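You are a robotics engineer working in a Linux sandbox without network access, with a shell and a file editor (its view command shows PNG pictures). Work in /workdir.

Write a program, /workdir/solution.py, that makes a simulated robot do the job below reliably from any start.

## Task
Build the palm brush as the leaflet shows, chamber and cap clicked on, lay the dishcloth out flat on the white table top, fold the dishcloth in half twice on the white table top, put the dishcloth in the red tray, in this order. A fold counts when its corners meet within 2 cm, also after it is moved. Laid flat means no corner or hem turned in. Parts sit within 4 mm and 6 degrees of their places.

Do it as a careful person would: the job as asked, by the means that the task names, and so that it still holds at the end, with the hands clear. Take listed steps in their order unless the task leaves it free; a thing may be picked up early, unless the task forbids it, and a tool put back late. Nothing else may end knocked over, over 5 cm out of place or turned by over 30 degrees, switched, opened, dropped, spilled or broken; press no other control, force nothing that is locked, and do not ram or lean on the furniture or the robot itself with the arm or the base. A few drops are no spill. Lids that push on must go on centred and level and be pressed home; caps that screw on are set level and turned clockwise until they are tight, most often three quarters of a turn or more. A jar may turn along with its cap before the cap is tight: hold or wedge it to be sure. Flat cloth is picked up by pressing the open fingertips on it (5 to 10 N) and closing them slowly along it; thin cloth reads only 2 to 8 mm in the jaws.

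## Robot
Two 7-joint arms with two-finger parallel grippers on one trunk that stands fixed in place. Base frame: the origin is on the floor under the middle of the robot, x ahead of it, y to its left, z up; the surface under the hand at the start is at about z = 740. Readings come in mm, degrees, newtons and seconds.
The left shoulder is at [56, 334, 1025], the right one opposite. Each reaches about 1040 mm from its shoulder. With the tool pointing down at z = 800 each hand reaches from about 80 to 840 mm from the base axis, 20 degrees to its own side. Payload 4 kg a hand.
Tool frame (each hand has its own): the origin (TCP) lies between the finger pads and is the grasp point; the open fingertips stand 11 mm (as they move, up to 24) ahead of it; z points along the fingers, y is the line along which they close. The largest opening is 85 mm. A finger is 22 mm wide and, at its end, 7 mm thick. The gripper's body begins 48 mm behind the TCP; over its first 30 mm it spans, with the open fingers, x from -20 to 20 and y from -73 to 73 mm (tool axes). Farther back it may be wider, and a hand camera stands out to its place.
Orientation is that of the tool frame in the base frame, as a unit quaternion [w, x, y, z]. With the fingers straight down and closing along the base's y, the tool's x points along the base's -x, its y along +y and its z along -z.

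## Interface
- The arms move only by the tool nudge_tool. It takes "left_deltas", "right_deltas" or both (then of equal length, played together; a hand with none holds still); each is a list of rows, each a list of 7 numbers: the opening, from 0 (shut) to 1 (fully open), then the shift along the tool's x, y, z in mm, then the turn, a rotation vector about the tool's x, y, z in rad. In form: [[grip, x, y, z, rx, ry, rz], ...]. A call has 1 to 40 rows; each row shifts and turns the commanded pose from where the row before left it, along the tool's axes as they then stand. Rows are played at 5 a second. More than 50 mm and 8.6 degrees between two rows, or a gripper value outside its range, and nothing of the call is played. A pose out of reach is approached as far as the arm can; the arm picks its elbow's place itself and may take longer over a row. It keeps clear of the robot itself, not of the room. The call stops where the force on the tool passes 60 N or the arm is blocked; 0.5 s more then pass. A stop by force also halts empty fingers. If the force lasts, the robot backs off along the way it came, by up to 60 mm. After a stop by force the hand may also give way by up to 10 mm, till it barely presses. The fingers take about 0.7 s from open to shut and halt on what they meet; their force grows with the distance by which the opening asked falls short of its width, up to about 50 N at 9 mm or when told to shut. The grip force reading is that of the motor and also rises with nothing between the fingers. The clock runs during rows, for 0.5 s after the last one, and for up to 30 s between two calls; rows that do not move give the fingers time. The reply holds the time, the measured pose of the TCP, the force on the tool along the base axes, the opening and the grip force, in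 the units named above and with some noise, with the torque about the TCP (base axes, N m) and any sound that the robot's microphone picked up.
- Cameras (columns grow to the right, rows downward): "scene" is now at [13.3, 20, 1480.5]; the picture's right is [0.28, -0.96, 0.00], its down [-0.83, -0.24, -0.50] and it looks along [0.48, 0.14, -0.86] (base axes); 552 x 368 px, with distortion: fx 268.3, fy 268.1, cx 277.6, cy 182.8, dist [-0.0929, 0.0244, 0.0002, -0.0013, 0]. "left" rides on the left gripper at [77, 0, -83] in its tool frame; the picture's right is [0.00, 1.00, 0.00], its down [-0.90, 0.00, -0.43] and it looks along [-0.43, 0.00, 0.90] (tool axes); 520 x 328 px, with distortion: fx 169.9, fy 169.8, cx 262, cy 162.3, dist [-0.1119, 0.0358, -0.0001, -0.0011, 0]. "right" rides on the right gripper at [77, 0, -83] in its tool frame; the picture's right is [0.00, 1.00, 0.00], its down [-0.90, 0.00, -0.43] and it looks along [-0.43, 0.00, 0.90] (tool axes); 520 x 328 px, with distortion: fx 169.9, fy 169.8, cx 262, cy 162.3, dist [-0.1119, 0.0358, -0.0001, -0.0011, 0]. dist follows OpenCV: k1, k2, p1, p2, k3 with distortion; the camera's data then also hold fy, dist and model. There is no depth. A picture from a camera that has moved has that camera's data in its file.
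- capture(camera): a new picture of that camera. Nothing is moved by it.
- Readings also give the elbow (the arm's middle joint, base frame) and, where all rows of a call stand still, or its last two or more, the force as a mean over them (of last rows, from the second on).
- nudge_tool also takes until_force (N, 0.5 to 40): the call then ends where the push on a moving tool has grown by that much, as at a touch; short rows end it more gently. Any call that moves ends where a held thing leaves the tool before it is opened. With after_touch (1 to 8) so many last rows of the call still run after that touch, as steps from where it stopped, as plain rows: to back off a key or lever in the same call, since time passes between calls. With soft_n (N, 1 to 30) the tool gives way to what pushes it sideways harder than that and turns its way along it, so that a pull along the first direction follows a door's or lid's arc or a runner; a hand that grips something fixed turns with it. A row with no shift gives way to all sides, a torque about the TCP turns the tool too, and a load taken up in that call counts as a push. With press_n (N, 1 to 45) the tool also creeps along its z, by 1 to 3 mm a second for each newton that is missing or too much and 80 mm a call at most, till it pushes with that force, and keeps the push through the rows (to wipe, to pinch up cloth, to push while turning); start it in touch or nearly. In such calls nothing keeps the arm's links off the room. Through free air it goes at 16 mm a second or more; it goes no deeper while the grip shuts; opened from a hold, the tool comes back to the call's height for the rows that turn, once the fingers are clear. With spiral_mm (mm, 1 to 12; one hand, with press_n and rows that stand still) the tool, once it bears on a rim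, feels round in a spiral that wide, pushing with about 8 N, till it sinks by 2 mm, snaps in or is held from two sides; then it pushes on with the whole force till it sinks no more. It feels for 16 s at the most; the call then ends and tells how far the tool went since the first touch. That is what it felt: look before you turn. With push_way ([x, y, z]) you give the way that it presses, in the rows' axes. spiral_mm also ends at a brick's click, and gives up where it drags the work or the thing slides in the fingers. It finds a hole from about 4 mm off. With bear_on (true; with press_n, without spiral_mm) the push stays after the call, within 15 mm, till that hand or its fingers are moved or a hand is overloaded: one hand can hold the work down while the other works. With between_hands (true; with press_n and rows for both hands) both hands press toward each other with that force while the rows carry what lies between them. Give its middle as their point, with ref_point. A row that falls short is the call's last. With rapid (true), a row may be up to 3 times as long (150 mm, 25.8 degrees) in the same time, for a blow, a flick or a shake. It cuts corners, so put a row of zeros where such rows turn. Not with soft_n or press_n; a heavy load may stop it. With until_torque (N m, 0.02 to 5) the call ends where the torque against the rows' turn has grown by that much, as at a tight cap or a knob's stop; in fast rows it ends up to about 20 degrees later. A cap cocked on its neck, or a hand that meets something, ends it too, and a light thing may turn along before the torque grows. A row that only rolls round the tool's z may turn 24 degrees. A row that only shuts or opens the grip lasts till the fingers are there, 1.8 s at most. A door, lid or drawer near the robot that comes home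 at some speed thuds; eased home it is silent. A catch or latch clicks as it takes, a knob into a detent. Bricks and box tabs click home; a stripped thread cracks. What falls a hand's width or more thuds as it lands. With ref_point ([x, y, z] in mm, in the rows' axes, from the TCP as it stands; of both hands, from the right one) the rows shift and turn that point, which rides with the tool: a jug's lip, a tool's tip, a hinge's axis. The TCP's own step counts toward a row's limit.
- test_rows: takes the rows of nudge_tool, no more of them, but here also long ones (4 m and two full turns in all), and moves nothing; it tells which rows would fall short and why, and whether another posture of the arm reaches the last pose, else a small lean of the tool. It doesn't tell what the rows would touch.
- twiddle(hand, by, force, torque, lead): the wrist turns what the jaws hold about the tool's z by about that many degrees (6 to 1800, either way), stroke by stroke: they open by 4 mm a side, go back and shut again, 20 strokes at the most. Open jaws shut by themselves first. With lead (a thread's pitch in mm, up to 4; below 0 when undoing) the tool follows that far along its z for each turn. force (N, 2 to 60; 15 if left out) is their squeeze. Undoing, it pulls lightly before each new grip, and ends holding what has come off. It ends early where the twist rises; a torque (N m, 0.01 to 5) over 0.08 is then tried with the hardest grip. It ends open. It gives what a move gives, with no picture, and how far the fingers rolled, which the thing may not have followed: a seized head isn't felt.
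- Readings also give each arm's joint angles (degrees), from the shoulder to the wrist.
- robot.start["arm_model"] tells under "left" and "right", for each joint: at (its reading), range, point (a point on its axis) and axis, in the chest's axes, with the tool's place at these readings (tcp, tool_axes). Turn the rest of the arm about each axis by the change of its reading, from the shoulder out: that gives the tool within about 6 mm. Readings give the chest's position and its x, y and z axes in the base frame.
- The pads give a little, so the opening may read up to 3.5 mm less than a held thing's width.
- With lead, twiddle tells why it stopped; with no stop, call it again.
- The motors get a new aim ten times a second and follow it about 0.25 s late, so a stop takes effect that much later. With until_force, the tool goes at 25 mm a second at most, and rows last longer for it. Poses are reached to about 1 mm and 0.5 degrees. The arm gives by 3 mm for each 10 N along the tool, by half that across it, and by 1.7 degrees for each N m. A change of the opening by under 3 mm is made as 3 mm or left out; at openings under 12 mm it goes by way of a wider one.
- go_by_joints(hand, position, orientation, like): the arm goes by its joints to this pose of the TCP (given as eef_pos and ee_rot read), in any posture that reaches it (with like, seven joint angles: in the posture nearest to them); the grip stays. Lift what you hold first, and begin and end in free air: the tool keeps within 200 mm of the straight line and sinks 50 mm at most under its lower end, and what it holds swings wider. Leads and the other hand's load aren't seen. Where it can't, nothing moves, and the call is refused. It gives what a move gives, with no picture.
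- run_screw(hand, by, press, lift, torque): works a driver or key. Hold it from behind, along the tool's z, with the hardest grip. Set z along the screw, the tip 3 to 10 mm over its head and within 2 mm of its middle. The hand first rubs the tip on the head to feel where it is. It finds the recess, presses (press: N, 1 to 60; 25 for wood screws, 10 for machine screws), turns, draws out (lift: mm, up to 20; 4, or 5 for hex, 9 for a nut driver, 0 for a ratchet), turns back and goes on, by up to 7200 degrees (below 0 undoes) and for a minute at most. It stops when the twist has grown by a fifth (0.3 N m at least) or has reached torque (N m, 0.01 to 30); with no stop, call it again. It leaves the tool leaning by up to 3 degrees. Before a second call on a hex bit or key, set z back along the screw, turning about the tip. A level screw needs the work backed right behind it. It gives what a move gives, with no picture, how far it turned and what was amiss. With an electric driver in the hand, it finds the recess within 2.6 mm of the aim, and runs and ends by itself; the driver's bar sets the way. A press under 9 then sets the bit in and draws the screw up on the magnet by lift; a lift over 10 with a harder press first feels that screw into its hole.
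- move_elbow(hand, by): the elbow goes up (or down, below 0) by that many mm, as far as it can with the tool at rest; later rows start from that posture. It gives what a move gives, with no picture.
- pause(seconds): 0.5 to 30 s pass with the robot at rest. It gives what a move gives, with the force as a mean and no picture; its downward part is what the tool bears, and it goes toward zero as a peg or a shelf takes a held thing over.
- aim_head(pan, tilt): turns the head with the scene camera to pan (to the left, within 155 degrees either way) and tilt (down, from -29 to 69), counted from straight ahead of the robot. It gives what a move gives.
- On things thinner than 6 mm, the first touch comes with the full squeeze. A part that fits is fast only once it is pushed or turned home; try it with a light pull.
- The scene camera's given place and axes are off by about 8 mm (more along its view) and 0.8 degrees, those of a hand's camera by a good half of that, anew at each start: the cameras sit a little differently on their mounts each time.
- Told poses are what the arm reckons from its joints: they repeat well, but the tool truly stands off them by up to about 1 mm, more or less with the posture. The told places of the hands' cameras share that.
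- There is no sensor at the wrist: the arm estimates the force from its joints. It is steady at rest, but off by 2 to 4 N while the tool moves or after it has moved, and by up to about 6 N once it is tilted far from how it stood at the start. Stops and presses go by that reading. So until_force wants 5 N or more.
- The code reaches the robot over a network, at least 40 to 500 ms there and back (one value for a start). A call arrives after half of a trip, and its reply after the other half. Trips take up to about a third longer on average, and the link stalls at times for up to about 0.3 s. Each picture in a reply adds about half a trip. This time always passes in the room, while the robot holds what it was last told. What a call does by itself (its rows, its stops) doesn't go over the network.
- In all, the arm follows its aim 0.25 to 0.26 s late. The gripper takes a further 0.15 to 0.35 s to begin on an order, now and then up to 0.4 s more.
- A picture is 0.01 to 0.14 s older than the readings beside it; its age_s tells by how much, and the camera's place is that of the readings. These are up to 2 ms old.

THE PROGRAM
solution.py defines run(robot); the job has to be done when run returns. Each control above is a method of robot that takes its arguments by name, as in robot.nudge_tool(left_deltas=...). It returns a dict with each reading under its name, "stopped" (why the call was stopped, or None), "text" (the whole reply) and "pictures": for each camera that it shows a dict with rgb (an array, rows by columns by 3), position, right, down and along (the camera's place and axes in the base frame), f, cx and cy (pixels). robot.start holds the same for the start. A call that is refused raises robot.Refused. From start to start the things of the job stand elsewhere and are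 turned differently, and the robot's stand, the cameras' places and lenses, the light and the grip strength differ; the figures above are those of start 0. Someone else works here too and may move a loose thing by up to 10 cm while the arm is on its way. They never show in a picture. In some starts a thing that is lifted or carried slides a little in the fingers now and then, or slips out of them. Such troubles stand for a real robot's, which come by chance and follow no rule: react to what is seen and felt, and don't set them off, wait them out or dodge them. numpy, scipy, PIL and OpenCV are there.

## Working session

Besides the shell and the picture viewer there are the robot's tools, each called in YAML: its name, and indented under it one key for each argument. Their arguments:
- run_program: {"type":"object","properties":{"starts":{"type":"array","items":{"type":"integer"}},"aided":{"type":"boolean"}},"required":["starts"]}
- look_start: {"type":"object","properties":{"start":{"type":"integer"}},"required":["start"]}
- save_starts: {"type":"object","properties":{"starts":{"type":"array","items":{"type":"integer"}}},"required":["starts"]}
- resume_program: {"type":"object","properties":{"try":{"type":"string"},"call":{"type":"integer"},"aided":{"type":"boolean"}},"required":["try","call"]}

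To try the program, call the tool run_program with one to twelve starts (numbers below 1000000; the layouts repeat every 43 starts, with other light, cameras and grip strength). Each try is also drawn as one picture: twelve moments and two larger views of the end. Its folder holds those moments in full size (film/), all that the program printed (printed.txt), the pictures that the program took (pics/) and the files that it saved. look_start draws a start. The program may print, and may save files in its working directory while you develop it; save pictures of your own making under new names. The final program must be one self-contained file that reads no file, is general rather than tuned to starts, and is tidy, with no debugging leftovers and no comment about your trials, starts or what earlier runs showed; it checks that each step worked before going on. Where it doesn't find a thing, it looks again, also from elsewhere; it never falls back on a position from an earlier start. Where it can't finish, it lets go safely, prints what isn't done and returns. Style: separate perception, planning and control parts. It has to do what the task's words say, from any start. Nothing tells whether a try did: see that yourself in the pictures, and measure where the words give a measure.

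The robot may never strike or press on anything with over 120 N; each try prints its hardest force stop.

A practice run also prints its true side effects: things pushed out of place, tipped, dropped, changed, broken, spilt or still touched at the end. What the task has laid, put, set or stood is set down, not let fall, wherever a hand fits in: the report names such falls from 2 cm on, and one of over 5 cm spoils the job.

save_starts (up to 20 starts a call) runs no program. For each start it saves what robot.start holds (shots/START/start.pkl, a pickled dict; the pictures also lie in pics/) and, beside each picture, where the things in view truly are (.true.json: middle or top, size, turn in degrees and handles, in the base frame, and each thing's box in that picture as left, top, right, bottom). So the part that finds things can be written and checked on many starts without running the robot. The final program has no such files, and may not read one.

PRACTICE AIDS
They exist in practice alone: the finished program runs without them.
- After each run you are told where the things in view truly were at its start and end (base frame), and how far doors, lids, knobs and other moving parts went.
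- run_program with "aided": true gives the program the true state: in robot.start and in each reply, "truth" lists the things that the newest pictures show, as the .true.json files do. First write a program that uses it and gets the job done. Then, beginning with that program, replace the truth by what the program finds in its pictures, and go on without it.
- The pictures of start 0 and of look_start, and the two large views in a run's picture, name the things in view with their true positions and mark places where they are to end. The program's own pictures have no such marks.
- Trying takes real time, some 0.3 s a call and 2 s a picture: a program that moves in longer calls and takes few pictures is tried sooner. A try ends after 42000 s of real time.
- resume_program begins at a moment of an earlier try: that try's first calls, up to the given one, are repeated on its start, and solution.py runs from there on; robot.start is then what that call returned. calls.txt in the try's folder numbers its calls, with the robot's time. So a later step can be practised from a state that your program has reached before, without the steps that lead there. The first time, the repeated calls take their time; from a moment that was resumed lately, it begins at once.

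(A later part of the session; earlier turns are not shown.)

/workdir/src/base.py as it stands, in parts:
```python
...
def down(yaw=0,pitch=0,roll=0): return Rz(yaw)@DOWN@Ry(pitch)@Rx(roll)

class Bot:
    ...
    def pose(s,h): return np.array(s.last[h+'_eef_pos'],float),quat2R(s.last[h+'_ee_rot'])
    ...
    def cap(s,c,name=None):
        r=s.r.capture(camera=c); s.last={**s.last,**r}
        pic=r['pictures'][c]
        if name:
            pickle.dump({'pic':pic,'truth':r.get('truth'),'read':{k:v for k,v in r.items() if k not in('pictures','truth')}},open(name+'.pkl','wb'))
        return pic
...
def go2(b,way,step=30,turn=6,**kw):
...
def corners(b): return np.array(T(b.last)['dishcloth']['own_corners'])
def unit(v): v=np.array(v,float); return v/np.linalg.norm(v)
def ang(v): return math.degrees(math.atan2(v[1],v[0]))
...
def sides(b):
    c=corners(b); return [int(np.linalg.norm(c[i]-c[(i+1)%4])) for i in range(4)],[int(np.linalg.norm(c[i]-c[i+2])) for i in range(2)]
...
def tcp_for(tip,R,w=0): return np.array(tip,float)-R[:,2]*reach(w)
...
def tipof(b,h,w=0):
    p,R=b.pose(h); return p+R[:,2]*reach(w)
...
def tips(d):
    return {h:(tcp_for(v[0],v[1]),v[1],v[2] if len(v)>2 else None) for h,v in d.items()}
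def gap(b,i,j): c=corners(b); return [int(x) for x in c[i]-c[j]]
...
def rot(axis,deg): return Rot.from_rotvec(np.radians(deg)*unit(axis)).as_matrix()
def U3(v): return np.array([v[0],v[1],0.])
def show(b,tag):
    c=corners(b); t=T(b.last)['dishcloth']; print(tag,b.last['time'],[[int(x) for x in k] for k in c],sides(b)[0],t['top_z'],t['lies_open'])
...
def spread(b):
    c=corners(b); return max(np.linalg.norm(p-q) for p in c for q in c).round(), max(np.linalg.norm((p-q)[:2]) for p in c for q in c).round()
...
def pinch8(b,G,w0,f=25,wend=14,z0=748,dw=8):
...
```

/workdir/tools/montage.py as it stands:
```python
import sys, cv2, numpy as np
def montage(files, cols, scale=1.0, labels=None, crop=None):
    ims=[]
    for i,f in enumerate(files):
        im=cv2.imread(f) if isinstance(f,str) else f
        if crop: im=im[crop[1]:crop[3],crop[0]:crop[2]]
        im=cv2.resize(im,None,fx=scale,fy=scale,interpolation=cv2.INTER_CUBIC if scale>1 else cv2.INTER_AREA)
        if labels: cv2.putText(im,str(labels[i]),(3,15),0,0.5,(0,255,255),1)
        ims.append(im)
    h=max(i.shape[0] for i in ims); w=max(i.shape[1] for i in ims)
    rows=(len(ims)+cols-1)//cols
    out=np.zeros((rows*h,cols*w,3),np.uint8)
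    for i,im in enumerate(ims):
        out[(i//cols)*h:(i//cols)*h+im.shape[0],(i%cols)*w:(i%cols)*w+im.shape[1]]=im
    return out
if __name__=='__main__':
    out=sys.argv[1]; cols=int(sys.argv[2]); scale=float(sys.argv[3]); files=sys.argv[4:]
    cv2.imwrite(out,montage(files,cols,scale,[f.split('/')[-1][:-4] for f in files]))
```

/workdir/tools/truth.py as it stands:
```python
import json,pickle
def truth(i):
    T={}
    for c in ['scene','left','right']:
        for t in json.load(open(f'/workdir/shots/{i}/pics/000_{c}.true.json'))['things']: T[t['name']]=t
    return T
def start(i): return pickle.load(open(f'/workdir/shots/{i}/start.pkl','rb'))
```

View /workdir/v/a.png

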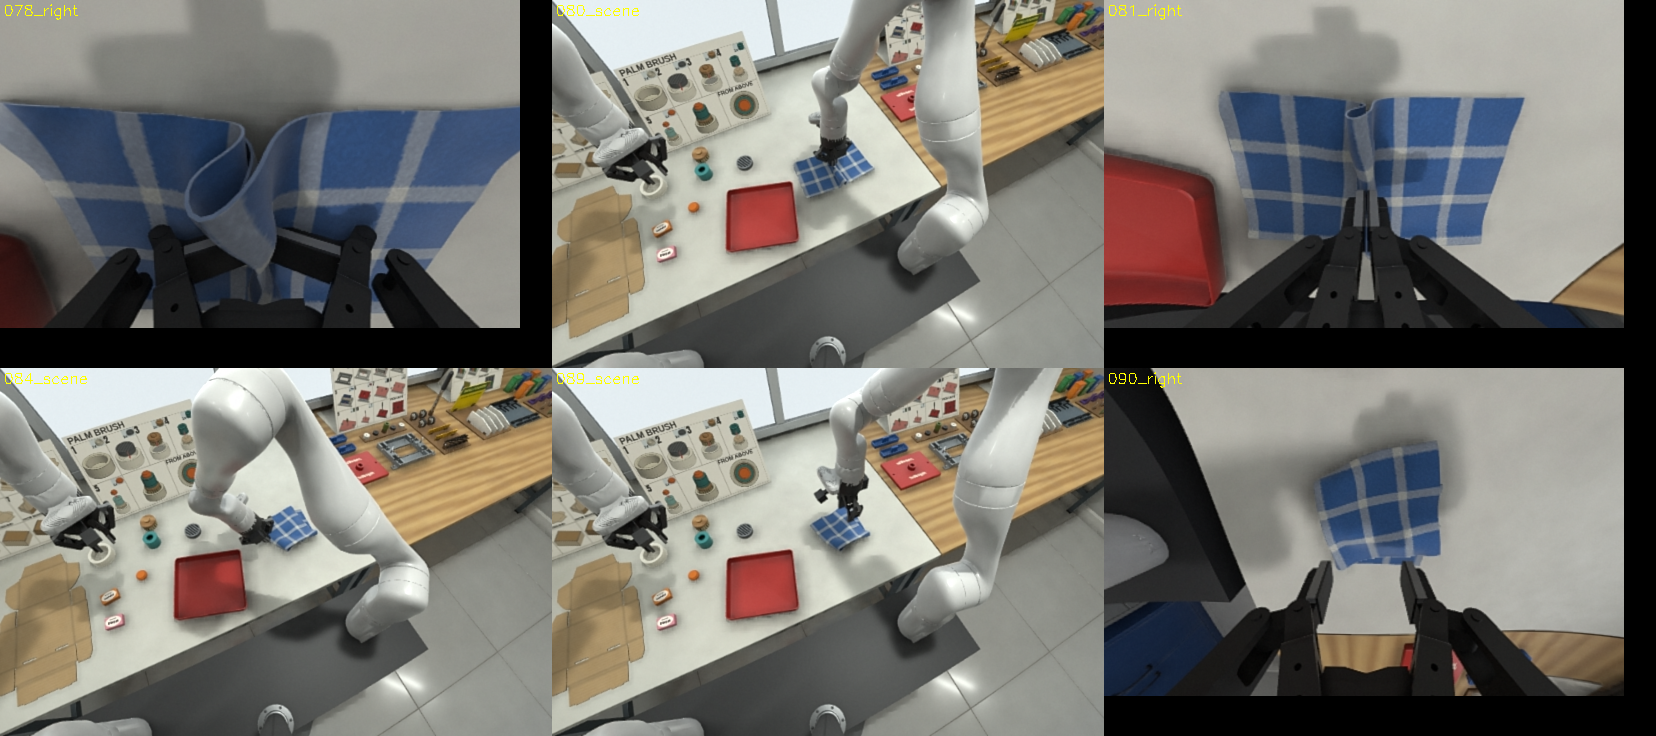

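```bash
cd /workdir
cat >> src/base.py <<'EOF'
def runno():
    import re
    return int(re.findall(r'(\d+)_start\d+',os.getcwd())[-1])
EOF
cat > src/exp31.py <<'EOF'
def run(robot):
    w0,f,off={39:(60,9,62),40:(50,16,55),41:(50,8,45)}[runno()]
    b=Bot(robot); b.cap('scene'); H=('right',)
    c=corners(b)[:,:2]; A=c[0]; B=c[1]; v=unit(A-B); u=np.array([v[1],-v[0]]); M=(A+B)/2
    G={'right':(M-u*off,down(ang(u)-180))}
    go2(b,{'left':([450,200,1000],down(20),None),'right':([520,-300,880],down(-150),.5)},turn=8,step=45)
    go2(b,tips({'right':([*G['right'][0],800],G['right'][1],w0/85)}),turn=8)
    print(pinch8(b,G,w0,f)); show(b,'pinched'); b.cap('right')
    P={h:tipof(b,h)[:2] for h in H}
    def W(t,z,lean=0): return tips({h:([*(P[h]+v*t),z],rot(U3(-u),lean)@G[h][1]) for h in H})
    go2(b,W(0,890),step=20); show(b,'up'); b.cap('right')
    go2(b,W(-150,890,0),step=20)
    go2(b,[W(-110,860,5),W(20,770,15),W(45,751,25)],step=15)
    go2(b,{h:(None,None,30/85) for h in H})
    go2(b,[W(75,765,25),W(75,810,10)],step=10); show(b,'out'); print(spread(b))
    go2(b,tips({'right':([*(M-u*70-v*60),830],down(-90),.6)})); b.cap('right')
EOF
cat src/base.py src/exp31.py > solution.py
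```

```text
(no output)
```

resume_program:
  try: "033_start40"
  call: 48
  aided: true

```text
start 40: the program ran to its end; ended at 129 s after 16 calls; force stops 0; side effects: none; picture: runs/039_start40/film.png
truly, at the start (base frame, mm): drip dish middle [612.0, 316.0, 756.0], turned -161.0 degrees; drain grid middle [578.0, 12.0, 748.0], turned -63.0 degrees; bristle head middle [674.0, 144.0, 758.0], turned -109.0 degrees; soap chamber middle [594.0, 148.0, 759.0], turned -110.0 degrees; push cap middle [485.0, 209.0, 750.0], turned -12.0 degrees; dishcloth middle [545.0, -224.0, 758.0], its own corners [[465.0, -197.0, 742.0], [527.0, -297.0, 741.0], [671.0, -293.0, 744.0], [565.0, -74.0, 741.0]], 40% lying open; white table top top [610.0, 150.0, 740.0], turned 90.0 degrees; set tray top [363.0, 21.0, 744.0], turned -106.0 degrees; sandal soap middle [455.0, 315.0, 749.0], turned -81.0 degrees; rose soap middle [370.0, 315.0, 749.0], turned -95.0 degrees; sampler box right back ear middle [511.0, 414.0, 741.0], turned to 0.0 degrees (shut 90.0, open 0.0); sampler box right side middle [422.0, 414.0, 741.0], turned to -0.0 degrees (shut 90.0, open 0.0); sampler box right lid wing middle [598.0, 425.0, 741.0], turned to 0.0 degrees (shut 90.0, open 0.0); sampler box right front ear middle [332.0, 414.0, 741.0], turned to -0.0 degrees (shut 90.0, open 0.0); red tray middle [363.0, 21.0, 754.0], turned -106.0 degrees; sampler box back wall middle [512.0, 520.0, 741.0], turned to -0.0 degrees (shut 90.0, open 0.0)
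truly, at the end (base frame, mm): drip dish middle [612.0, 316.0, 756.0], turned -161.0 degrees; drain grid middle [578.0, 12.0, 748.0], turned -63.0 degrees; bristle head middle [674.0, 144.0, 758.0], turned -109.0 degrees; soap chamber middle [594.0, 148.0, 759.0], turned -110.0 degrees; push cap middle [485.0, 209.0, 750.0], turned -12.0 degrees; dishcloth middle [427.0, -277.0, 751.0], its own corners [[387.0, -237.0, 742.0], [394.0, -407.0, 741.0], [527.0, -309.0, 749.0], [490.0, -310.0, 748.0]], 32% lying open; white table top top [610.0, 150.0, 740.0], turned 90.0 degrees; set tray top [363.0, 21.0, 744.0], turned -106.0 degrees; sandal soap middle [455.0, 315.0, 749.0], turned -81.0 degrees; rose soap middle [370.0, 315.0, 749.0], turned -95.0 degrees; red tray middle [363.0, 21.0, 754.0], turned -106.0 degrees; sampler box right side middle [422.0, 414.0, 741.0], turned to -0.0 degrees (shut 90.0, open 0.0); sampler box right back ear middle [511.0, 414.0, 741.0], turned to 0.0 degrees (shut 90.0, open 0.0); sampler box right front ear middle [332.0, 414.0, 741.0], turned to -0.0 degrees (shut 90.0, open 0.0); sampler box right lid wing middle [598.0, 425.0, 741.0], turned to 0.0 degrees (shut 90.0, open 0.0); sweeper cover middle [580.0, -680.0, 757.0], turned -90.0 degrees
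truly, parts that move: sampler box right back ear turns from 90 (shut) to 0 (open) degrees: 0 at the start, 0 to 0 on the way, 0 at the end; sampler box right side turns from 90 (shut) to 0 (open) degrees: -0 at the start, -0 to -0 on the way, -0 at the end; sampler box right lid wing turns from 90 (shut) to 0 (open) degrees: 0 at the start, 0 to 0 on the way, 0 at the end; sampler box right front ear turns from 90 (shut) to 0 (open) degrees: -0 at the start, -0 to -0 on the way, -0 at the end; sampler box back wall turns from 90 (shut) to 0 (open) degrees: -0 at the start, -0 to -0 on the way, -0 at the end
{'right': 't4.1 tip742.4 w13.6 F10.0 > tip742.3 w13.6 F6.1 > w9.2 f42.6'}
pinched 110.4 [[489, -119, 742], [501, -369, 741], [510, -369, 745], [493, -127, 741]] [250, 9, 242, 9] 776.0 0.43
up 113.1 [[455, -129, 743], [462, -361, 741], [486, -288, 763], [489, -240, 763]] [232, 79, 48, 117] 908.0 0.23
out 124.3 [[387, -237, 742], [394, -407, 741], [527, -309, 749], [490, -310, 748]] [170, 165, 37, 126] 776.0 0.32
(np.float64(170.0), np.float64(170.0))
```

```bash
cd /workdir; python - <<'EOF'
import sys,glob; sys.path.insert(0,'tools')
from montage import montage; import cv2
f=sorted(glob.glob('runs/039_start40/pics/*right.png'))[:2]+['runs/036_start40/pics/078_right.png','runs/037_start40/pics/083_right.png','runs/037_start40/pics/082_left.png','runs/037_start40/pics/087_right.png']
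cv2.imwrite('v/a.png',montage(f,3,2.2,[x[5:8]+x[-14:-4] for x in f],crop=(160,60,360,310)))
EOF
```

```text
(no output)
```

View /workdir/v/a.png

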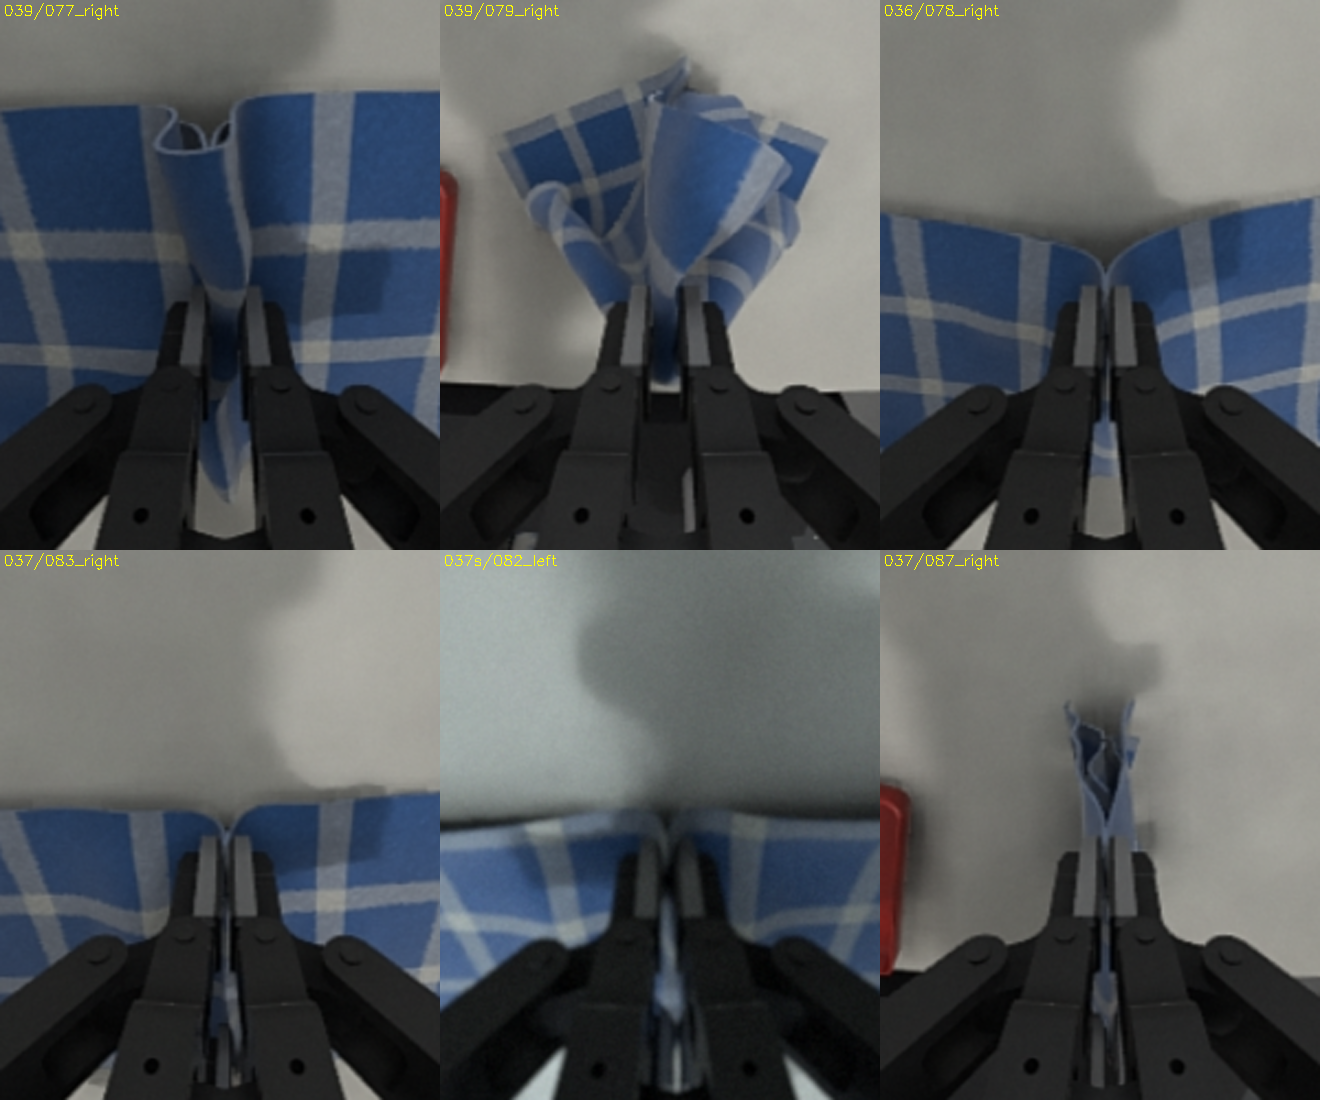

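```bash
cd /workdir
cat >> src/base.py <<'EOF'
def pinch9(b,G,w0,f=10,wend=5,z0=748,dw=7,up=0):
    go2(b,{h:(tcp_for([*G[h][0],z0],G[h][1],w0),G[h][1],w0/85) for h in G})
    ws=[w0]*4+[w for w in np.arange(w0-dw,wend+3.5,-dw)]+[wend]; t0=b.last['time']
    b.last=b.r.nudge_tool(**{h+'_deltas':[[float(w)/85,0,0,0,0,0,0] for w in ws] for h in G},press_n=f)
    s={h:f"t{b.last['time']-t0:.1f} tip{tipof(b,h,wend)[2]:.1f} w{b.last[h+'_grip_width']} f{b.last[h+'_grasp_force']}" for h in G}
    b.last=b.r.nudge_tool(**{h+'_deltas':[[0,0,0,-up,0,0,0]] for h in G})
    for h in G: b.grip[h]=0; s[h]+=f" > w{b.last[h+'_grip_width']} f{b.last[h+'_grasp_force']}"
    for k in range(2):
        W=[h for h in G if b.last[h+'_grasp_force']<25]
        if not W: break
        b.last=b.r.nudge_tool(**{h+'_deltas':[[(b.last[h+'_grip_width']+3.2)/85,0,0,0,0,0,0]] for h in W})
        b.last=b.r.nudge_tool(**{h+'_deltas':[[0,0,0,0,0,0,0]] for h in W})
        for h in W: s[h]+=f" >> w{b.last[h+'_grip_width']} f{b.last[h+'_grasp_force']}"
    return s
EOF
cat > src/exp32.py <<'EOF'
def run(robot):
    b=Bot(robot); b.cap('scene'); h='right'
    go2(b,{'left':([450,200,1000],down(20),None),'right':([560,-300,880],down(-150),None)},turn=8,step=45)
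    for k,(off,ins,w0,f) in enumerate([(0,12,40,10),(-74,12,32,10),(74,12,48,10),(0,12,40,10)]):
        b.cap('scene'); c=corners(b)[:,:2]; A=c[0]; B=c[1]; v=unit(A-B); u=np.array([v[1],-v[0]]); M=(A+B)/2
        E=M+v*off-u*ins
        G={h:(E,down(ang(u)-180))}
        go2(b,tips({h:([*G[h][0],790],G[h][1],w0/85)}),turn=8)
        print(k,pinch9(b,G,w0,f)); p=b.pose(h)[0]; print(sides(b)[0],end=' ')
        go2(b,{h:(p+[0,0,50],None,None)},step=15); print(sides(b)[0],b.last[h+'_grip_width']); b.cap('right')
        go2(b,{h:(p+[0,0,3],None,None)},step=15)
        go2(b,{h:(None,None,w0/85)}); go2(b,{h:(p+[0,0,50],None,None)})
EOF
cat src/base.py src/exp32.py > solution.py
```

```text
(no output)
```

resume_program:
  try: "033_start40"
  call: 48
  aided: true

```text
start 40: the program ran to its end; ended at 168 s after 44 calls; force stops 0; side effects: none; picture: runs/040_start40/film.png
truly, at the start (base frame, mm): drip dish middle [612.0, 316.0, 756.0], turned -161.0 degrees; drain grid middle [578.0, 12.0, 748.0], turned -63.0 degrees; bristle head middle [674.0, 144.0, 758.0], turned -109.0 degrees; soap chamber middle [594.0, 148.0, 759.0], turned -110.0 degrees; push cap middle [485.0, 209.0, 750.0], turned -12.0 degrees; dishcloth middle [545.0, -224.0, 758.0], its own corners [[465.0, -197.0, 742.0], [527.0, -297.0, 741.0], [671.0, -293.0, 744.0], [565.0, -74.0, 741.0]], 40% lying open; white table top top [610.0, 150.0, 740.0], turned 90.0 degrees; set tray top [363.0, 21.0, 744.0], turned -106.0 degrees; sandal soap middle [455.0, 315.0, 749.0], turned -81.0 degrees; rose soap middle [370.0, 315.0, 749.0], turned -95.0 degrees; sampler box right back ear middle [511.0, 414.0, 741.0], turned to 0.0 degrees (shut 90.0, open 0.0); sampler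 box right side middle [422.0, 414.0, 741.0], turned to -0.0 degrees (shut 90.0, open 0.0); sampler box right lid wing middle [598.0, 425.0, 741.0], turned to 0.0 degrees (shut 90.0, open 0.0); sampler box right front ear middle [332.0, 414.0, 741.0], turned to -0.0 degrees (shut 90.0, open 0.0); red tray middle [363.0, 21.0, 754.0], turned -106.0 degrees; sampler box back wall middle [512.0, 520.0, 741.0], turned to -0.0 degrees (shut 90.0, open 0.0)
truly, at the end (base frame, mm): drip dish middle [612.0, 316.0, 756.0], turned -161.0 degrees; drain grid middle [578.0, 12.0, 748.0], turned -63.0 degrees; bristle head middle [674.0, 144.0, 758.0], turned -109.0 degrees; soap chamber middle [594.0, 148.0, 759.0], turned -110.0 degrees; push cap middle [485.0, 209.0, 750.0], turned -12.0 degrees; dishcloth middle [461.0, -254.0, 744.0], its own corners [[521.0, -103.0, 743.0], [537.0, -388.0, 741.0], [551.0, -373.0, 747.0], [516.0, -156.0, 742.0]], 49% lying open; white table top top [610.0, 150.0, 740.0], turned 90.0 degrees; set tray top [363.0, 21.0, 744.0], turned -106.0 degrees; sandal soap middle [455.0, 315.0, 749.0], turned -81.0 degrees; rose soap middle [370.0, 315.0, 749.0], turned -95.0 degrees; red tray middle [363.0, 21.0, 754.0], turned -106.0 degrees; sampler box right side middle [422.0, 414.0, 741.0], turned to -0.0 degrees (shut 90.0, open 0.0); sampler box right back ear middle [511.0, 414.0, 741.0], turned to 0.0 degrees (shut 90.0, open 0.0); sampler box right front ear middle [332.0, 414.0, 741.0], turned to -0.0 degrees (shut 90.0, open 0.0); sampler box right lid wing middle [598.0, 425.0, 741.0], turned to 0.0 degrees (shut 90.0, open 0.0); sampler box middle [422.0, 520.0, 741.0], turned -90.0 degrees
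truly, parts that move: sampler box right back ear turns from 90 (shut) to 0 (open) degrees: 0 at the start, 0 to 0 on the way, 0 at the end; sampler box right side turns from 90 (shut) to 0 (open) degrees: -0 at the start, -0 to -0 on the way, -0 at the end; sampler box right lid wing turns from 90 (shut) to 0 (open) degrees: 0 at the start, 0 to 0 on the way, 0 at the end; sampler box right front ear turns from 90 (shut) to 0 (open) degrees: -0 at the start, -0 to -0 on the way, -0 at the end; sampler box back wall turns from 90 (shut) to 0 (open) degrees: -0 at the start, -0 to -0 on the way, -0 at the end
0 {'right': 't2.8 tip742.7 w4.8 f2.5 > w2.7 f44.8'}
[259, 10, 251, 7] [228, 10, 218, 9] 2.7
1 {'right': 't2.8 tip743.1 w6.0 f3.1 > w2.0 f45.2'}
[263, 12, 257, 6] [271, 40, 219, 13] 2.0
2 {'right': 't4.3 tip743.0 w4.1 f4.5 > w4.1 f4.8 >> w2.4 f40.1'}
[261, 12, 237, 21] [274, 12, 196, 71] 2.4
3 {'right': 't2.9 tip743.0 w3.6 f2.1 > w2.0 f45.6'}
[257, 11, 198, 58] [261, 22, 195, 54] 2.0
```

```bash
cd /workdir; python - <<'EOF'
import sys,glob; sys.path.insert(0,'tools')
from montage import montage; import cv2
f=sorted(glob.glob('runs/040_start40/pics/*right.png'))
cv2.imwrite('v/a.png',montage(f,2,2,None,crop=(110,70,410,270)))
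EOF
```

```text
(no output)
```

View /workdir/v/a.png

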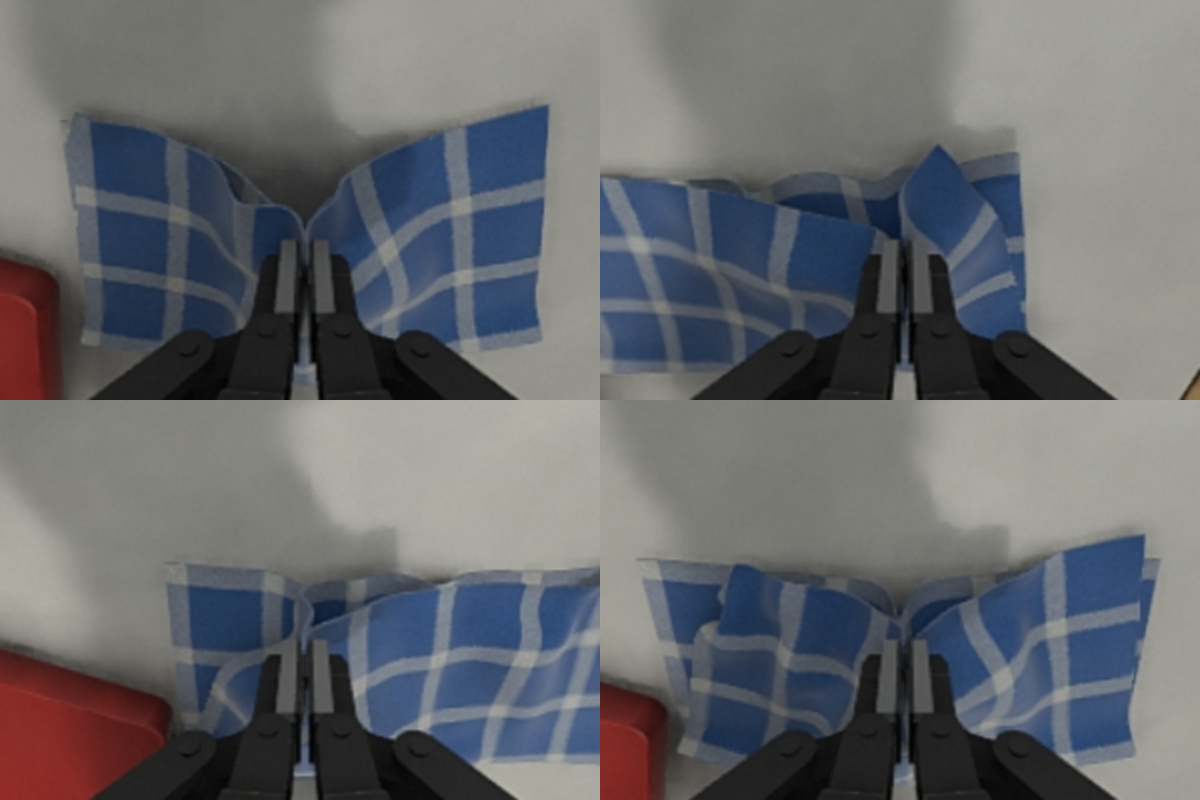

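```bash
cd /workdir
cat > src/exp33.py <<'EOF'
def run(robot):
    b=Bot(robot); b.cap('scene'); H=('left','right'); sg={'left':1,'right':-1}
    c=corners(b)[:,:2]
    v=unit(c[0]+c[3]-c[1]-c[2]); u=np.array([v[1],-v[0]])
    M={'left':(c[0]+c[3])/2+u*5,'right':(c[1]+c[2])/2+u*7}
    G={h:(M[h]-v*sg[h]*12,down(ang(u)+90*sg[h])) for h in H}
    go2(b,{h:(b.pose(h)[0]+[0,0,40],down(45*sg[h]),None) for h in H},turn=8)
    go2(b,tips({h:([*G[h][0],790],G[h][1],44/85) for h in H}),turn=8)
    print(pinch9(b,G,40,8)); show(b,'pinched')
    m=(G['left'][0]+G['right'][0])/2; s=np.linalg.norm(G['left'][0]-G['right'][0])
    def W(t,z,lean=0): return tips({h:([*(m+u*t+v*sg[h]*s/2),z],rot(U3(v),lean)@G[h][1]) for h in H})
    go2(b,[W(0,890),W(80,890)],step=20); show(b,'up')
    go2(b,[W(40,870),W(-90,770,-10),W(-115,748,-18)],step=15)
    go2(b,{h:(None,None,26/85) for h in H})
    go2(b,[W(-135,760,-15),W(-135,800,-10)],step=10); show(b,'out'); print(gap(b,0,3),gap(b,1,2))
    go2(b,W(-60,880)); h='right'
    go2(b,{'left':([450,200,1000],down(20),None),'right':([560,-300,880],down(-150),None)},turn=8,step=45)
    for k,(off,ins,w0,f) in enumerate([(0,9,40,10),(-74,9,40,10),(74,9,40,10),(0,9,40,10)]):
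        b.cap('scene'); c=corners(b)[:,:2]; A=c[0]; B=c[1]; v=unit(A-B); u=np.array([v[1],-v[0]]); M=(A+B)/2
        E=M+v*off-u*ins
        G={h:(E,down(ang(u)-180))}
        go2(b,tips({h:([*G[h][0],790],G[h][1],w0/85)}),turn=8); b.cap('right')
        print(k,pinch9(b,G,w0,f)); p=b.pose(h)[0]; print(sides(b)[0],end=' ')
        go2(b,{h:(p+[0,0,50],None,None)},step=15); print(sides(b)[0],b.last[h+'_grip_width']); b.cap('right')
        go2(b,{h:(p+[0,0,3],None,None)},step=15)
        go2(b,{h:(None,None,w0/85)}); go2(b,{h:(p+[0,0,50],None,None)})
EOF
cat src/base.py src/exp33.py > solution.py
cat > tools/m.py <<'EOF'
import sys,glob; sys.path.insert(0,'/workdir/tools')
from montage import montage; import cv2
# m.py 'glob' cols scale [x0 y0 x1 y1]
f=sorted(sum((glob.glob(g) for g in sys.argv[1].split(',')),[]))
crop=tuple(map(int,sys.argv[4:8])) if len(sys.argv)>4 else None
cv2.imwrite('/workdir/v/a.png',montage(f,int(sys.argv[2]),float(sys.argv[3]),[x.split('/')[1].split('start')[-1]+':'+x.split('/')[-1][:-4] for x in f],crop=crop))
EOF
```

```text
(no output)
```

resume_program:
  try: "020_start40"
  call: 31
  aided: true

```text
start 40: the program ran to its end; ended at 172 s after 58 calls; force stops 0; side effects: none; picture: runs/041_start40/film.png
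truly, at the start (base frame, mm): drip dish middle [612.0, 316.0, 756.0], turned -161.0 degrees; drain grid middle [578.0, 12.0, 748.0], turned -63.0 degrees; bristle head middle [674.0, 144.0, 758.0], turned -109.0 degrees; soap chamber middle [594.0, 148.0, 759.0], turned -110.0 degrees; push cap middle [485.0, 209.0, 750.0], turned -12.0 degrees; dishcloth middle [545.0, -224.0, 758.0], its own corners [[465.0, -197.0, 742.0], [527.0, -297.0, 741.0], [671.0, -293.0, 744.0], [565.0, -74.0, 741.0]], 40% lying open; white table top top [610.0, 150.0, 740.0], turned 90.0 degrees; set tray top [363.0, 21.0, 744.0], turned -106.0 degrees; sandal soap middle [455.0, 315.0, 749.0], turned -81.0 degrees; rose soap middle [370.0, 315.0, 749.0], turned -95.0 degrees; sampler box right back ear middle [511.0, 414.0, 741.0], turned to 0.0 degrees (shut 90.0, open 0.0); sampler box right side middle [422.0, 414.0, 741.0], turned to -0.0 degrees (shut 90.0, open 0.0); sampler box right lid wing middle [598.0, 425.0, 741.0], turned to 0.0 degrees (shut 90.0, open 0.0); sampler box right front ear middle [332.0, 414.0, 741.0], turned to -0.0 degrees (shut 90.0, open 0.0); red tray middle [363.0, 21.0, 754.0], turned -106.0 degrees; sampler box back wall middle [512.0, 520.0, 741.0], turned to -0.0 degrees (shut 90.0, open 0.0)
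truly, at the end (base frame, mm): drip dish middle [612.0, 316.0, 756.0], turned -161.0 degrees; drain grid middle [578.0, 12.0, 748.0], turned -63.0 degrees; bristle head middle [674.0, 144.0, 758.0], turned -109.0 degrees; soap chamber middle [594.0, 148.0, 759.0], turned -110.0 degrees; push cap middle [485.0, 209.0, 750.0], turned -12.0 degrees; dishcloth middle [479.0, -241.0, 744.0], its own corners [[539.0, -96.0, 745.0], [581.0, -340.0, 741.0], [562.0, -367.0, 745.0], [541.0, -124.0, 747.0]], 50% lying open; white table top top [610.0, 150.0, 740.0], turned 90.0 degrees; set tray top [363.0, 21.0, 744.0], turned -106.0 degrees; sandal soap middle [455.0, 315.0, 749.0], turned -81.0 degrees; rose soap middle [370.0, 315.0, 749.0], turned -95.0 degrees; red tray middle [363.0, 21.0, 754.0], turned -106.0 degrees; sampler box right side middle [422.0, 414.0, 741.0], turned to -0.0 degrees (shut 90.0, open 0.0); sampler box right back ear middle [511.0, 414.0, 741.0], turned to 0.0 degrees (shut 90.0, open 0.0); sampler box right front ear middle [332.0, 414.0, 741.0], turned to -0.0 degrees (shut 90.0, open 0.0); sampler box right lid wing middle [598.0, 425.0, 741.0], turned to 0.0 degrees (shut 90.0, open 0.0); sampler box middle [422.0, 520.0, 741.0], turned -90.0 degrees
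truly, parts that move: sampler box right back ear turns from 90 (shut) to 0 (open) degrees: 0 at the start, 0 to 0 on the way, 0 at the end; sampler box right side turns from 90 (shut) to 0 (open) degrees: -0 at the start, -0 to -0 on the way, -0 at the end; sampler box right lid wing turns from 90 (shut) to 0 (open) degrees: 0 at the start, 0 to 0 on the way, 0 at the end; sampler box right front ear turns from 90 (shut) to 0 (open) degrees: -0 at the start, -0 to -0 on the way, -0 at the end; sampler box back wall turns from 90 (shut) to 0 (open) degrees: -0 at the start, -0 to -0 on the way, -0 at the end
{'left': 't14.2 tip741.5 w5.6 f0.0 > w2.4 f45.1', 'right': 't14.2 tip742.1 w5.6 f2.5 > w2.4 f45.0'}
pinched 84.1 [[353, -102, 741], [358, -398, 741], [620, -398, 743], [616, -100, 741]] [296, 262, 298, 263] 761.0 0.9
up 87.5 [[581, -89, 754], [554, -380, 741], [591, -399, 766], [582, -104, 753]] [292, 48, 295, 15] 899.0 0.1
  ! 98.2 ['right hand out of reach, approached as far as the arm can: row 3 (row 3: joint 4 at its end (1 is at the shoulder); short by 9.0 mm and 1.0 degrees)']
out 98.2 [[498, -93, 742], [526, -387, 741], [502, -405, 744], [503, -109, 741]] [295, 30, 296, 16] 755.0 0.53
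[-5, 16, 1] [24, 18, -3]
0 {'right': 't3.4 tip742.7 w5.3 f2.7 > w3.2 f44.5'}
[257, 29, 257, 19] [218, 29, 221, 19] 2.7
1 {'right': 't3.7 tip741.7 w4.8 f3.6 > w2.0 f44.7'}
[248, 35, 260, 18] [203, 61, 245, 18] 2.0
2 {'right': 't2.9 tip742.7 w5.6 f3.8 > w1.5 f44.4'}
[242, 43, 261, 16] [263, 35, 238, 55] 1.5
3 {'right': 't3.7 tip742.7 w5.3 f7.1 > w5.3 f7.4 >> w3.6 f27.7'}
[251, 30, 243, 30] [223, 30, 217, 30] 3.2
```

```bash
cd /workdir; python tools/m.py 'runs/041_start40/pics/*right.png' 4 1.3 110 70 410 270; grep -n capture runs/041_start40/calls.txt | head -5
```

```text
15:15 28.1 s capture
20:20 38.1 s capture
26:26 55.3 s capture
27:27 55.6 s capture
32:32 62.1 s capture
```

View /workdir/v/a.png

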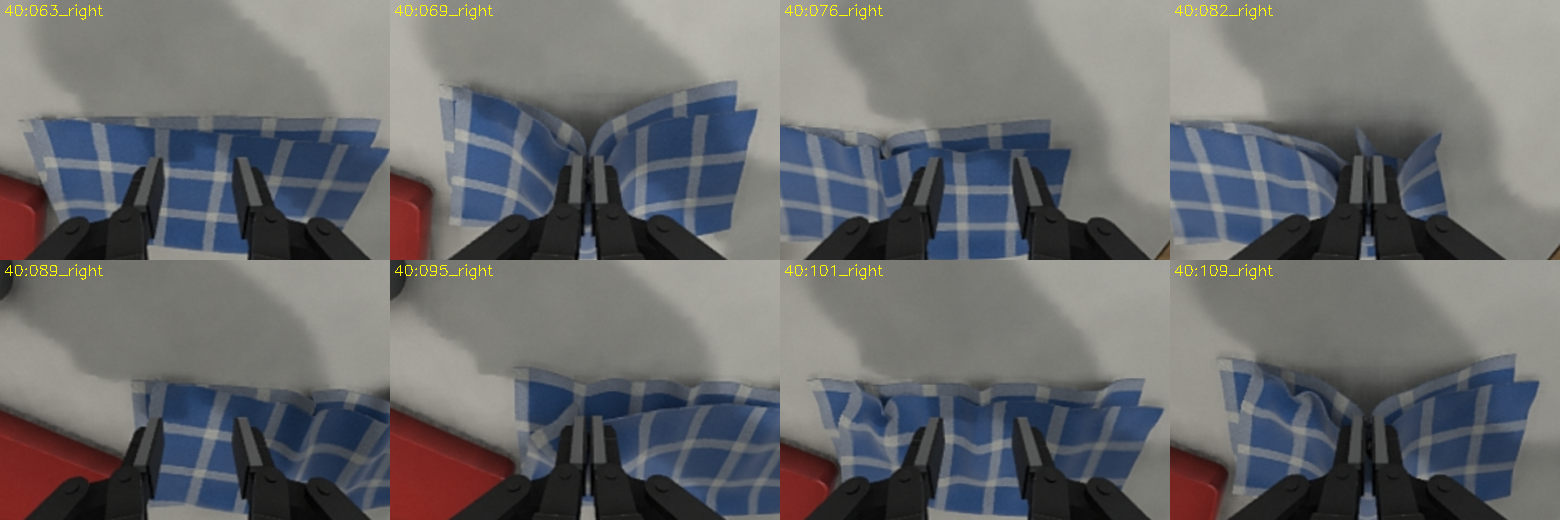

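```bash
cd /workdir
python - <<'EOF'
import sys; sys.path.insert(0,'tools')
from truth import *; import numpy as np
for i in range(43):
    T=truth(i); tr=T['red tray']; tb=T['white table top']; c=tr['centre'] if 'centre' in tr else tr
    if i==0: print(tr,tb)
    g=lambda t:(t.get('centre') or t.get('middle') or t.get('top'))
    tc=np.array(g(tr)[:2]); a=np.radians(tr['yaw'] if 'yaw' in tr else tr.get('turn',tr.get('yaw_deg',0)))
    R=np.array([[np.cos(a),-np.sin(a)],[np.sin(a),np.cos(a)]]); P=tc+np.array([[105,100],[105,-100],[-105,100],[-105,-100]])@R.T
    k=P[:,1].argmin(); t=g(tb)
    print(i,'front',int(t[0]-395),'right',int(t[1]-690),'tray',tc.astype(int),int(np.degrees(a)),'rmost',P[k].astype(int),'free',int(P[k,1]-t[1]+690),'dish',[int(x) for x in g(T['drip dish'])[:2]],'cloth',[int(x) for x in g(T['dishcloth'])[:2]])
EOF
```

```text
{'name': 'red tray', 'centre': [409.0, 113.0, 754.0], 'size': [210.0, 200.0, 28.0], 'yaw': -95.0, 'tilt': 0, 'foot_top_z': [740.0, 768.0], 'box': [303, 38, 436, 155]} {'name': 'white table top', 'top': [660.0, 200.0, 740.0], 'size': [1380.0, 790.0], 'yaw': 90.0}
0 front 265 right -490 tray [409 113] -95 rmost [499   0] free 489 dish [632, 100] cloth [612, -258]
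1 front 265 right -540 tray [394  91] -92 rmost [490 -17] free 522 dish [559, -16] cloth [589, -221]
2 front 315 right -540 tray [452  91] -97 rmost [538 -25] free 514 dish [738, 156] cloth [634, -267]
3 front 215 right -590 tray [339  32] -83 rmost [252 -84] free 505 dish [579, -27] cloth [531, -276]
4 front 215 right -540 tray [358  70] -93 rmost [452 -40] free 499 dish [580, -78] cloth [600, -263]
5 front 215 right -440 tray [354 182] -86 rmost [261  70] free 510 dish [553, 116] cloth [536, -182]
6 front 315 right -490 tray [446 104] -85 rmost [355  -9] free 480 dish [670, 124] cloth [645, -237]
7 front 215 right -540 tray [343  69] -90 rmost [443 -36] free 504 dish [537, -63] cloth [611, -288]
8 front 215 right -540 tray [344  89] -94 rmost [436 -22] free 517 dish [572, 84] cloth [569, -280]
9 front 265 right -540 tray [396 110] -90 rmost [496   5] free 545 dish [614, -40] cloth [647, -297]
10 front 215 right -540 tray [343  22] -93 rmost [437 -88] free 451 dish [563, -31] cloth [518, -223]
11 front 215 right -540 tray [367 141] -88 rmost [270  32] free 572 dish [494, -94] cloth [541, -285]
12 front 215 right -540 tray [339  79] -83 rmost [252 -37] free 502 dish [598, 162] cloth [574, -253]
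13 front 315 right -640 tray [439  23] -93 rmost [533 -87] free 552 dish [736, -165] cloth [665, -376]
14 front 215 right -540 tray [368  86] -104 rmost [439 -40] free 499 dish [567, -60] cloth [592, -280]
15 front 215 right -540 tray [336  89] -87 rmost [241 -21] free 518 dish [563, -34] cloth [552, -240]
16 front 215 right -490 tray [364 125] -86 rmost [271  13] free 503 dish [572, 68] cloth [583, -246]
17 front 315 right -490 tray [431 141] -89 rmost [332  34] free 524 dish [648, 122] cloth [713, -196]
18 front 215 right -540 tray [354  -2] -89 rmost [ 255 -108] free 431 dish [522, 57] cloth [598, -283]
19 front 215 right -540 tray [351 129] -88 rmost [254  20] free 560 dish [604, -54] cloth [570, -272]Traceback (most recent call last):
  File "<stdin>", line 4, in <module>
KeyError: 'red tray'
```

```bash
cd /workdir; python - <<'EOF'
import sys; sys.path.insert(0,'tools')
from truth import *; import numpy as np
for i in range(20,43):
    T=truth(i); tr=T.get('red tray'); tb=T['white table top']
    if not tr: print(i,'no tray',[k for k in T if 'tray' in k]); continue
    g=lambda t:(t.get('centre') or t.get('top')) if t else [0,0]
    tc=np.array(g(tr)[:2]); a=np.radians(tr['yaw'])
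    R=np.array([[np.cos(a),-np.sin(a)],[np.sin(a),np.cos(a)]]); P=tc+np.array([[105,100],[105,-100],[-105,100],[-105,-100]])@R.T
    k=P[:,1].argmin(); t=g(tb)
    print(i,int(t[0]-395),int(t[1]-690),'tray',tc.astype(int),int(np.degrees(a)),'rmost',int(P[k,1]),'free',int(P[k,1]-t[1]+690),'dish',[int(x) for x in g(T.get('drip dish'))[:2]],'cloth',[int(x) for x in g(T.get('dishcloth'))[:2]])
EOF
python - <<'EOF'
import pickle,numpy as np
np.set_printoptions(precision=3,suppress=True)
s=pickle.load(open('/workdir/shots/0/start.pkl','rb')); print(s.keys())
for h in ('left','right'):
    m=s['arm_model'][h]; print({k:(np.round(v,3).tolist() if not isinstance(v,str) else v) for k,v in m.items()})
EOF
```

```text
20 no tray ['set tray']
21 215 -540 tray [411 126] -63 rmost -12 free 527 dish [619, 250] cloth [581, -275]
22 215 -540 tray [408 -30] -105 rmost -157 free 382 dish [599, 99] cloth [525, -266]
23 265 -590 tray [394 -11] -91 rmost -117 free 472 dish [570, -77] cloth [634, -328]
24 265 -540 tray [400  53] -104 rmost -73 free 466 dish [664, -18] cloth [623, -292]
25 215 -540 tray [336  57] -86 rmost -54 free 485 dish [630, 40] cloth [565, -282]
26 265 -590 tray [408 -65] -95 rmost -178 free 411 dish [713, -61] cloth [640, -312]
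27 215 -540 tray [370   0] -69 rmost -133 free 406 dish [586, 307] cloth [572, -280]
28 215 -540 tray [337  40] -95 rmost -73 free 466 dish [637, -68] cloth [580, -323]
29 215 -540 tray [341 113] -96 rmost -1 free 538 dish [519, 78] cloth [545, -290]
30 215 -540 tray [400 142] -100 rmost 21 free 561 dish [639, -35] cloth [541, -291]
31 215 -540 tray [406  50] -94 rmost -61 free 478 dish [587, 86] cloth [566, -274]
32 no tray ['set tray']
33 265 -540 tray [407  75] -97 rmost -41 free 498 dish [702, 81] cloth [626, -252]
34 215 -540 tray [365  42] -74 rmost -86 free 453 dish [546, -6] cloth [599, -263]
35 265 -540 tray [396  39] -100 rmost -81 free 458 dish [672, -49] cloth [649, -274]
36 215 -540 tray [342  11] -92 rmost -97 free 442 dish [550, -3] cloth [583, -299]
37 265 -490 tray [398  61] -98 rmost -56 free 433 dish [638, -42] cloth [633, -224]
38 265 -540 tray [385  43] -91 rmost -63 free 476 dish [653, -66] cloth [616, -236]
39 no tray ['set tray']
40 215 -540 tray [363  21] -106 rmost -107 free 432 dish [612, 316] cloth [545, -224]
41 215 -540 tray [383   2] -101 rmost -120 free 419 dish [605, -2] cloth [565, -280]
42 215 -590 tray [361 -27] -86 rmost -138 free 451 dish [555, -35] cloth [559, -301]
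dict_keys(['stopped', 'text', 'time', 'left_eef_pos', 'left_ee_rot', 'left_wrist_force', 'left_wrist_torque', 'left_grip_width', 'left_grasp_force', 'left_joint angles', 'left_elbow', 'right_eef_pos', 'right_ee_rot', 'right_wrist_force', 'right_wrist_torque', 'right_grip_width', 'right_grasp_force', 'right_joint angles', 'right_elbow', 'chest position', 'chest axes', 'head pan, tilt', 'pictures', 'arm_model'])Traceback (most recent call last):
  File "<stdin>", line 5, in <module>
    return _wrapfunc(a, 'round', decimals=decimals, out=out)
    return _wrapit(obj, method, *args, **kwds)
    result = getattr(arr, method)(*args, **kwds)
numpy._core._exceptions._UFuncOutputCastingError: Cannot cast ufunc 'multiply' output from dtype('float64') to dtype('bool') with casting rule 'same_kind'
```

```bash
cd /workdir; python - <<'EOF'
import pickle,numpy as np
s=pickle.load(open('/workdir/shots/0/start.pkl','rb'))
for h in ('left','right'): print(s['arm_model'][h])
print(s['arm_model'].keys())
EOF
```

```text
{'at': [-42.13, 27.32, -71.65, 89.72, 26.07, 81.92, 148.67], 'range': [[-175.0, 175.0], [-126.0, 126.0], [-175.0, 175.0], [2.0, 145.0], [-175.0, 175.0], [-117.0, 117.0], [-175.0, 175.0]], 'point': [[60.0, 330.0, -128.4], [56.4, 334.0, 0.0], [123.7, 403.5, 186.9], [192.7, 463.1, 376.6], [366.3, 350.8, 350.2], [455.9, 296.1, 335.4], [455.8, 295.8, 167.9]], 'axis': [[0.0, 0.0, -1.0], [-0.6708, 0.7416, 0.0], [0.3404, 0.3078, 0.8885], [0.4142, 0.7992, -0.4356], [0.8458, -0.5147, -0.1401], [0.5198, 0.8543, -0.0005], [0.0001, -0.0006, -1.0]], 'slides': [False, False, False, False, False, False, False], 'tcp': [455.8, 295.7, 25.9], 'tool_axes': [[-1.0, -0.0002, -0.0001], [-0.0002, 1.0, -0.0006], [0.0001, -0.0006, -1.0]]}
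{'at': [12.29, 24.1, -29.0, 81.68, 11.69, 77.23, 138.24], 'range': [[-175.0, 175.0], [-126.0, 126.0], [-175.0, 175.0], [2.0, 145.0], [-175.0, 175.0], [-117.0, 117.0], [-175.0, 175.0]], 'point': [[60.0, -330.0, -128.4], [61.1, -335.3, 0.0], [146.5, -323.2, 192.0], [226.5, -300.1, 385.3], [374.2, -159.9, 340.5], [451.1, -91.0, 317.0], [450.9, -90.8, 149.6]], 'axis': [[0.0, 0.0, 1.0], [-0.2128, 0.9771, 0.0], [-0.3991, -0.0869, -0.9128], [-0.6185, 0.7604, 0.198], [-0.7276, -0.6494, 0.2213], [-0.6658, 0.7461, 0.0004], [0.0005, -0.0002, 1.0]], 'slides': [False, False, False, False, False, False, False], 'tcp': [450.9, -90.8, 7.5], 'tool_axes': [[-1.0, 0.0002, 0.0005], [0.0002, 1.0, 0.0002], [-0.0005, 0.0002, -1.0]]}
dict_keys(['left', 'right'])
```

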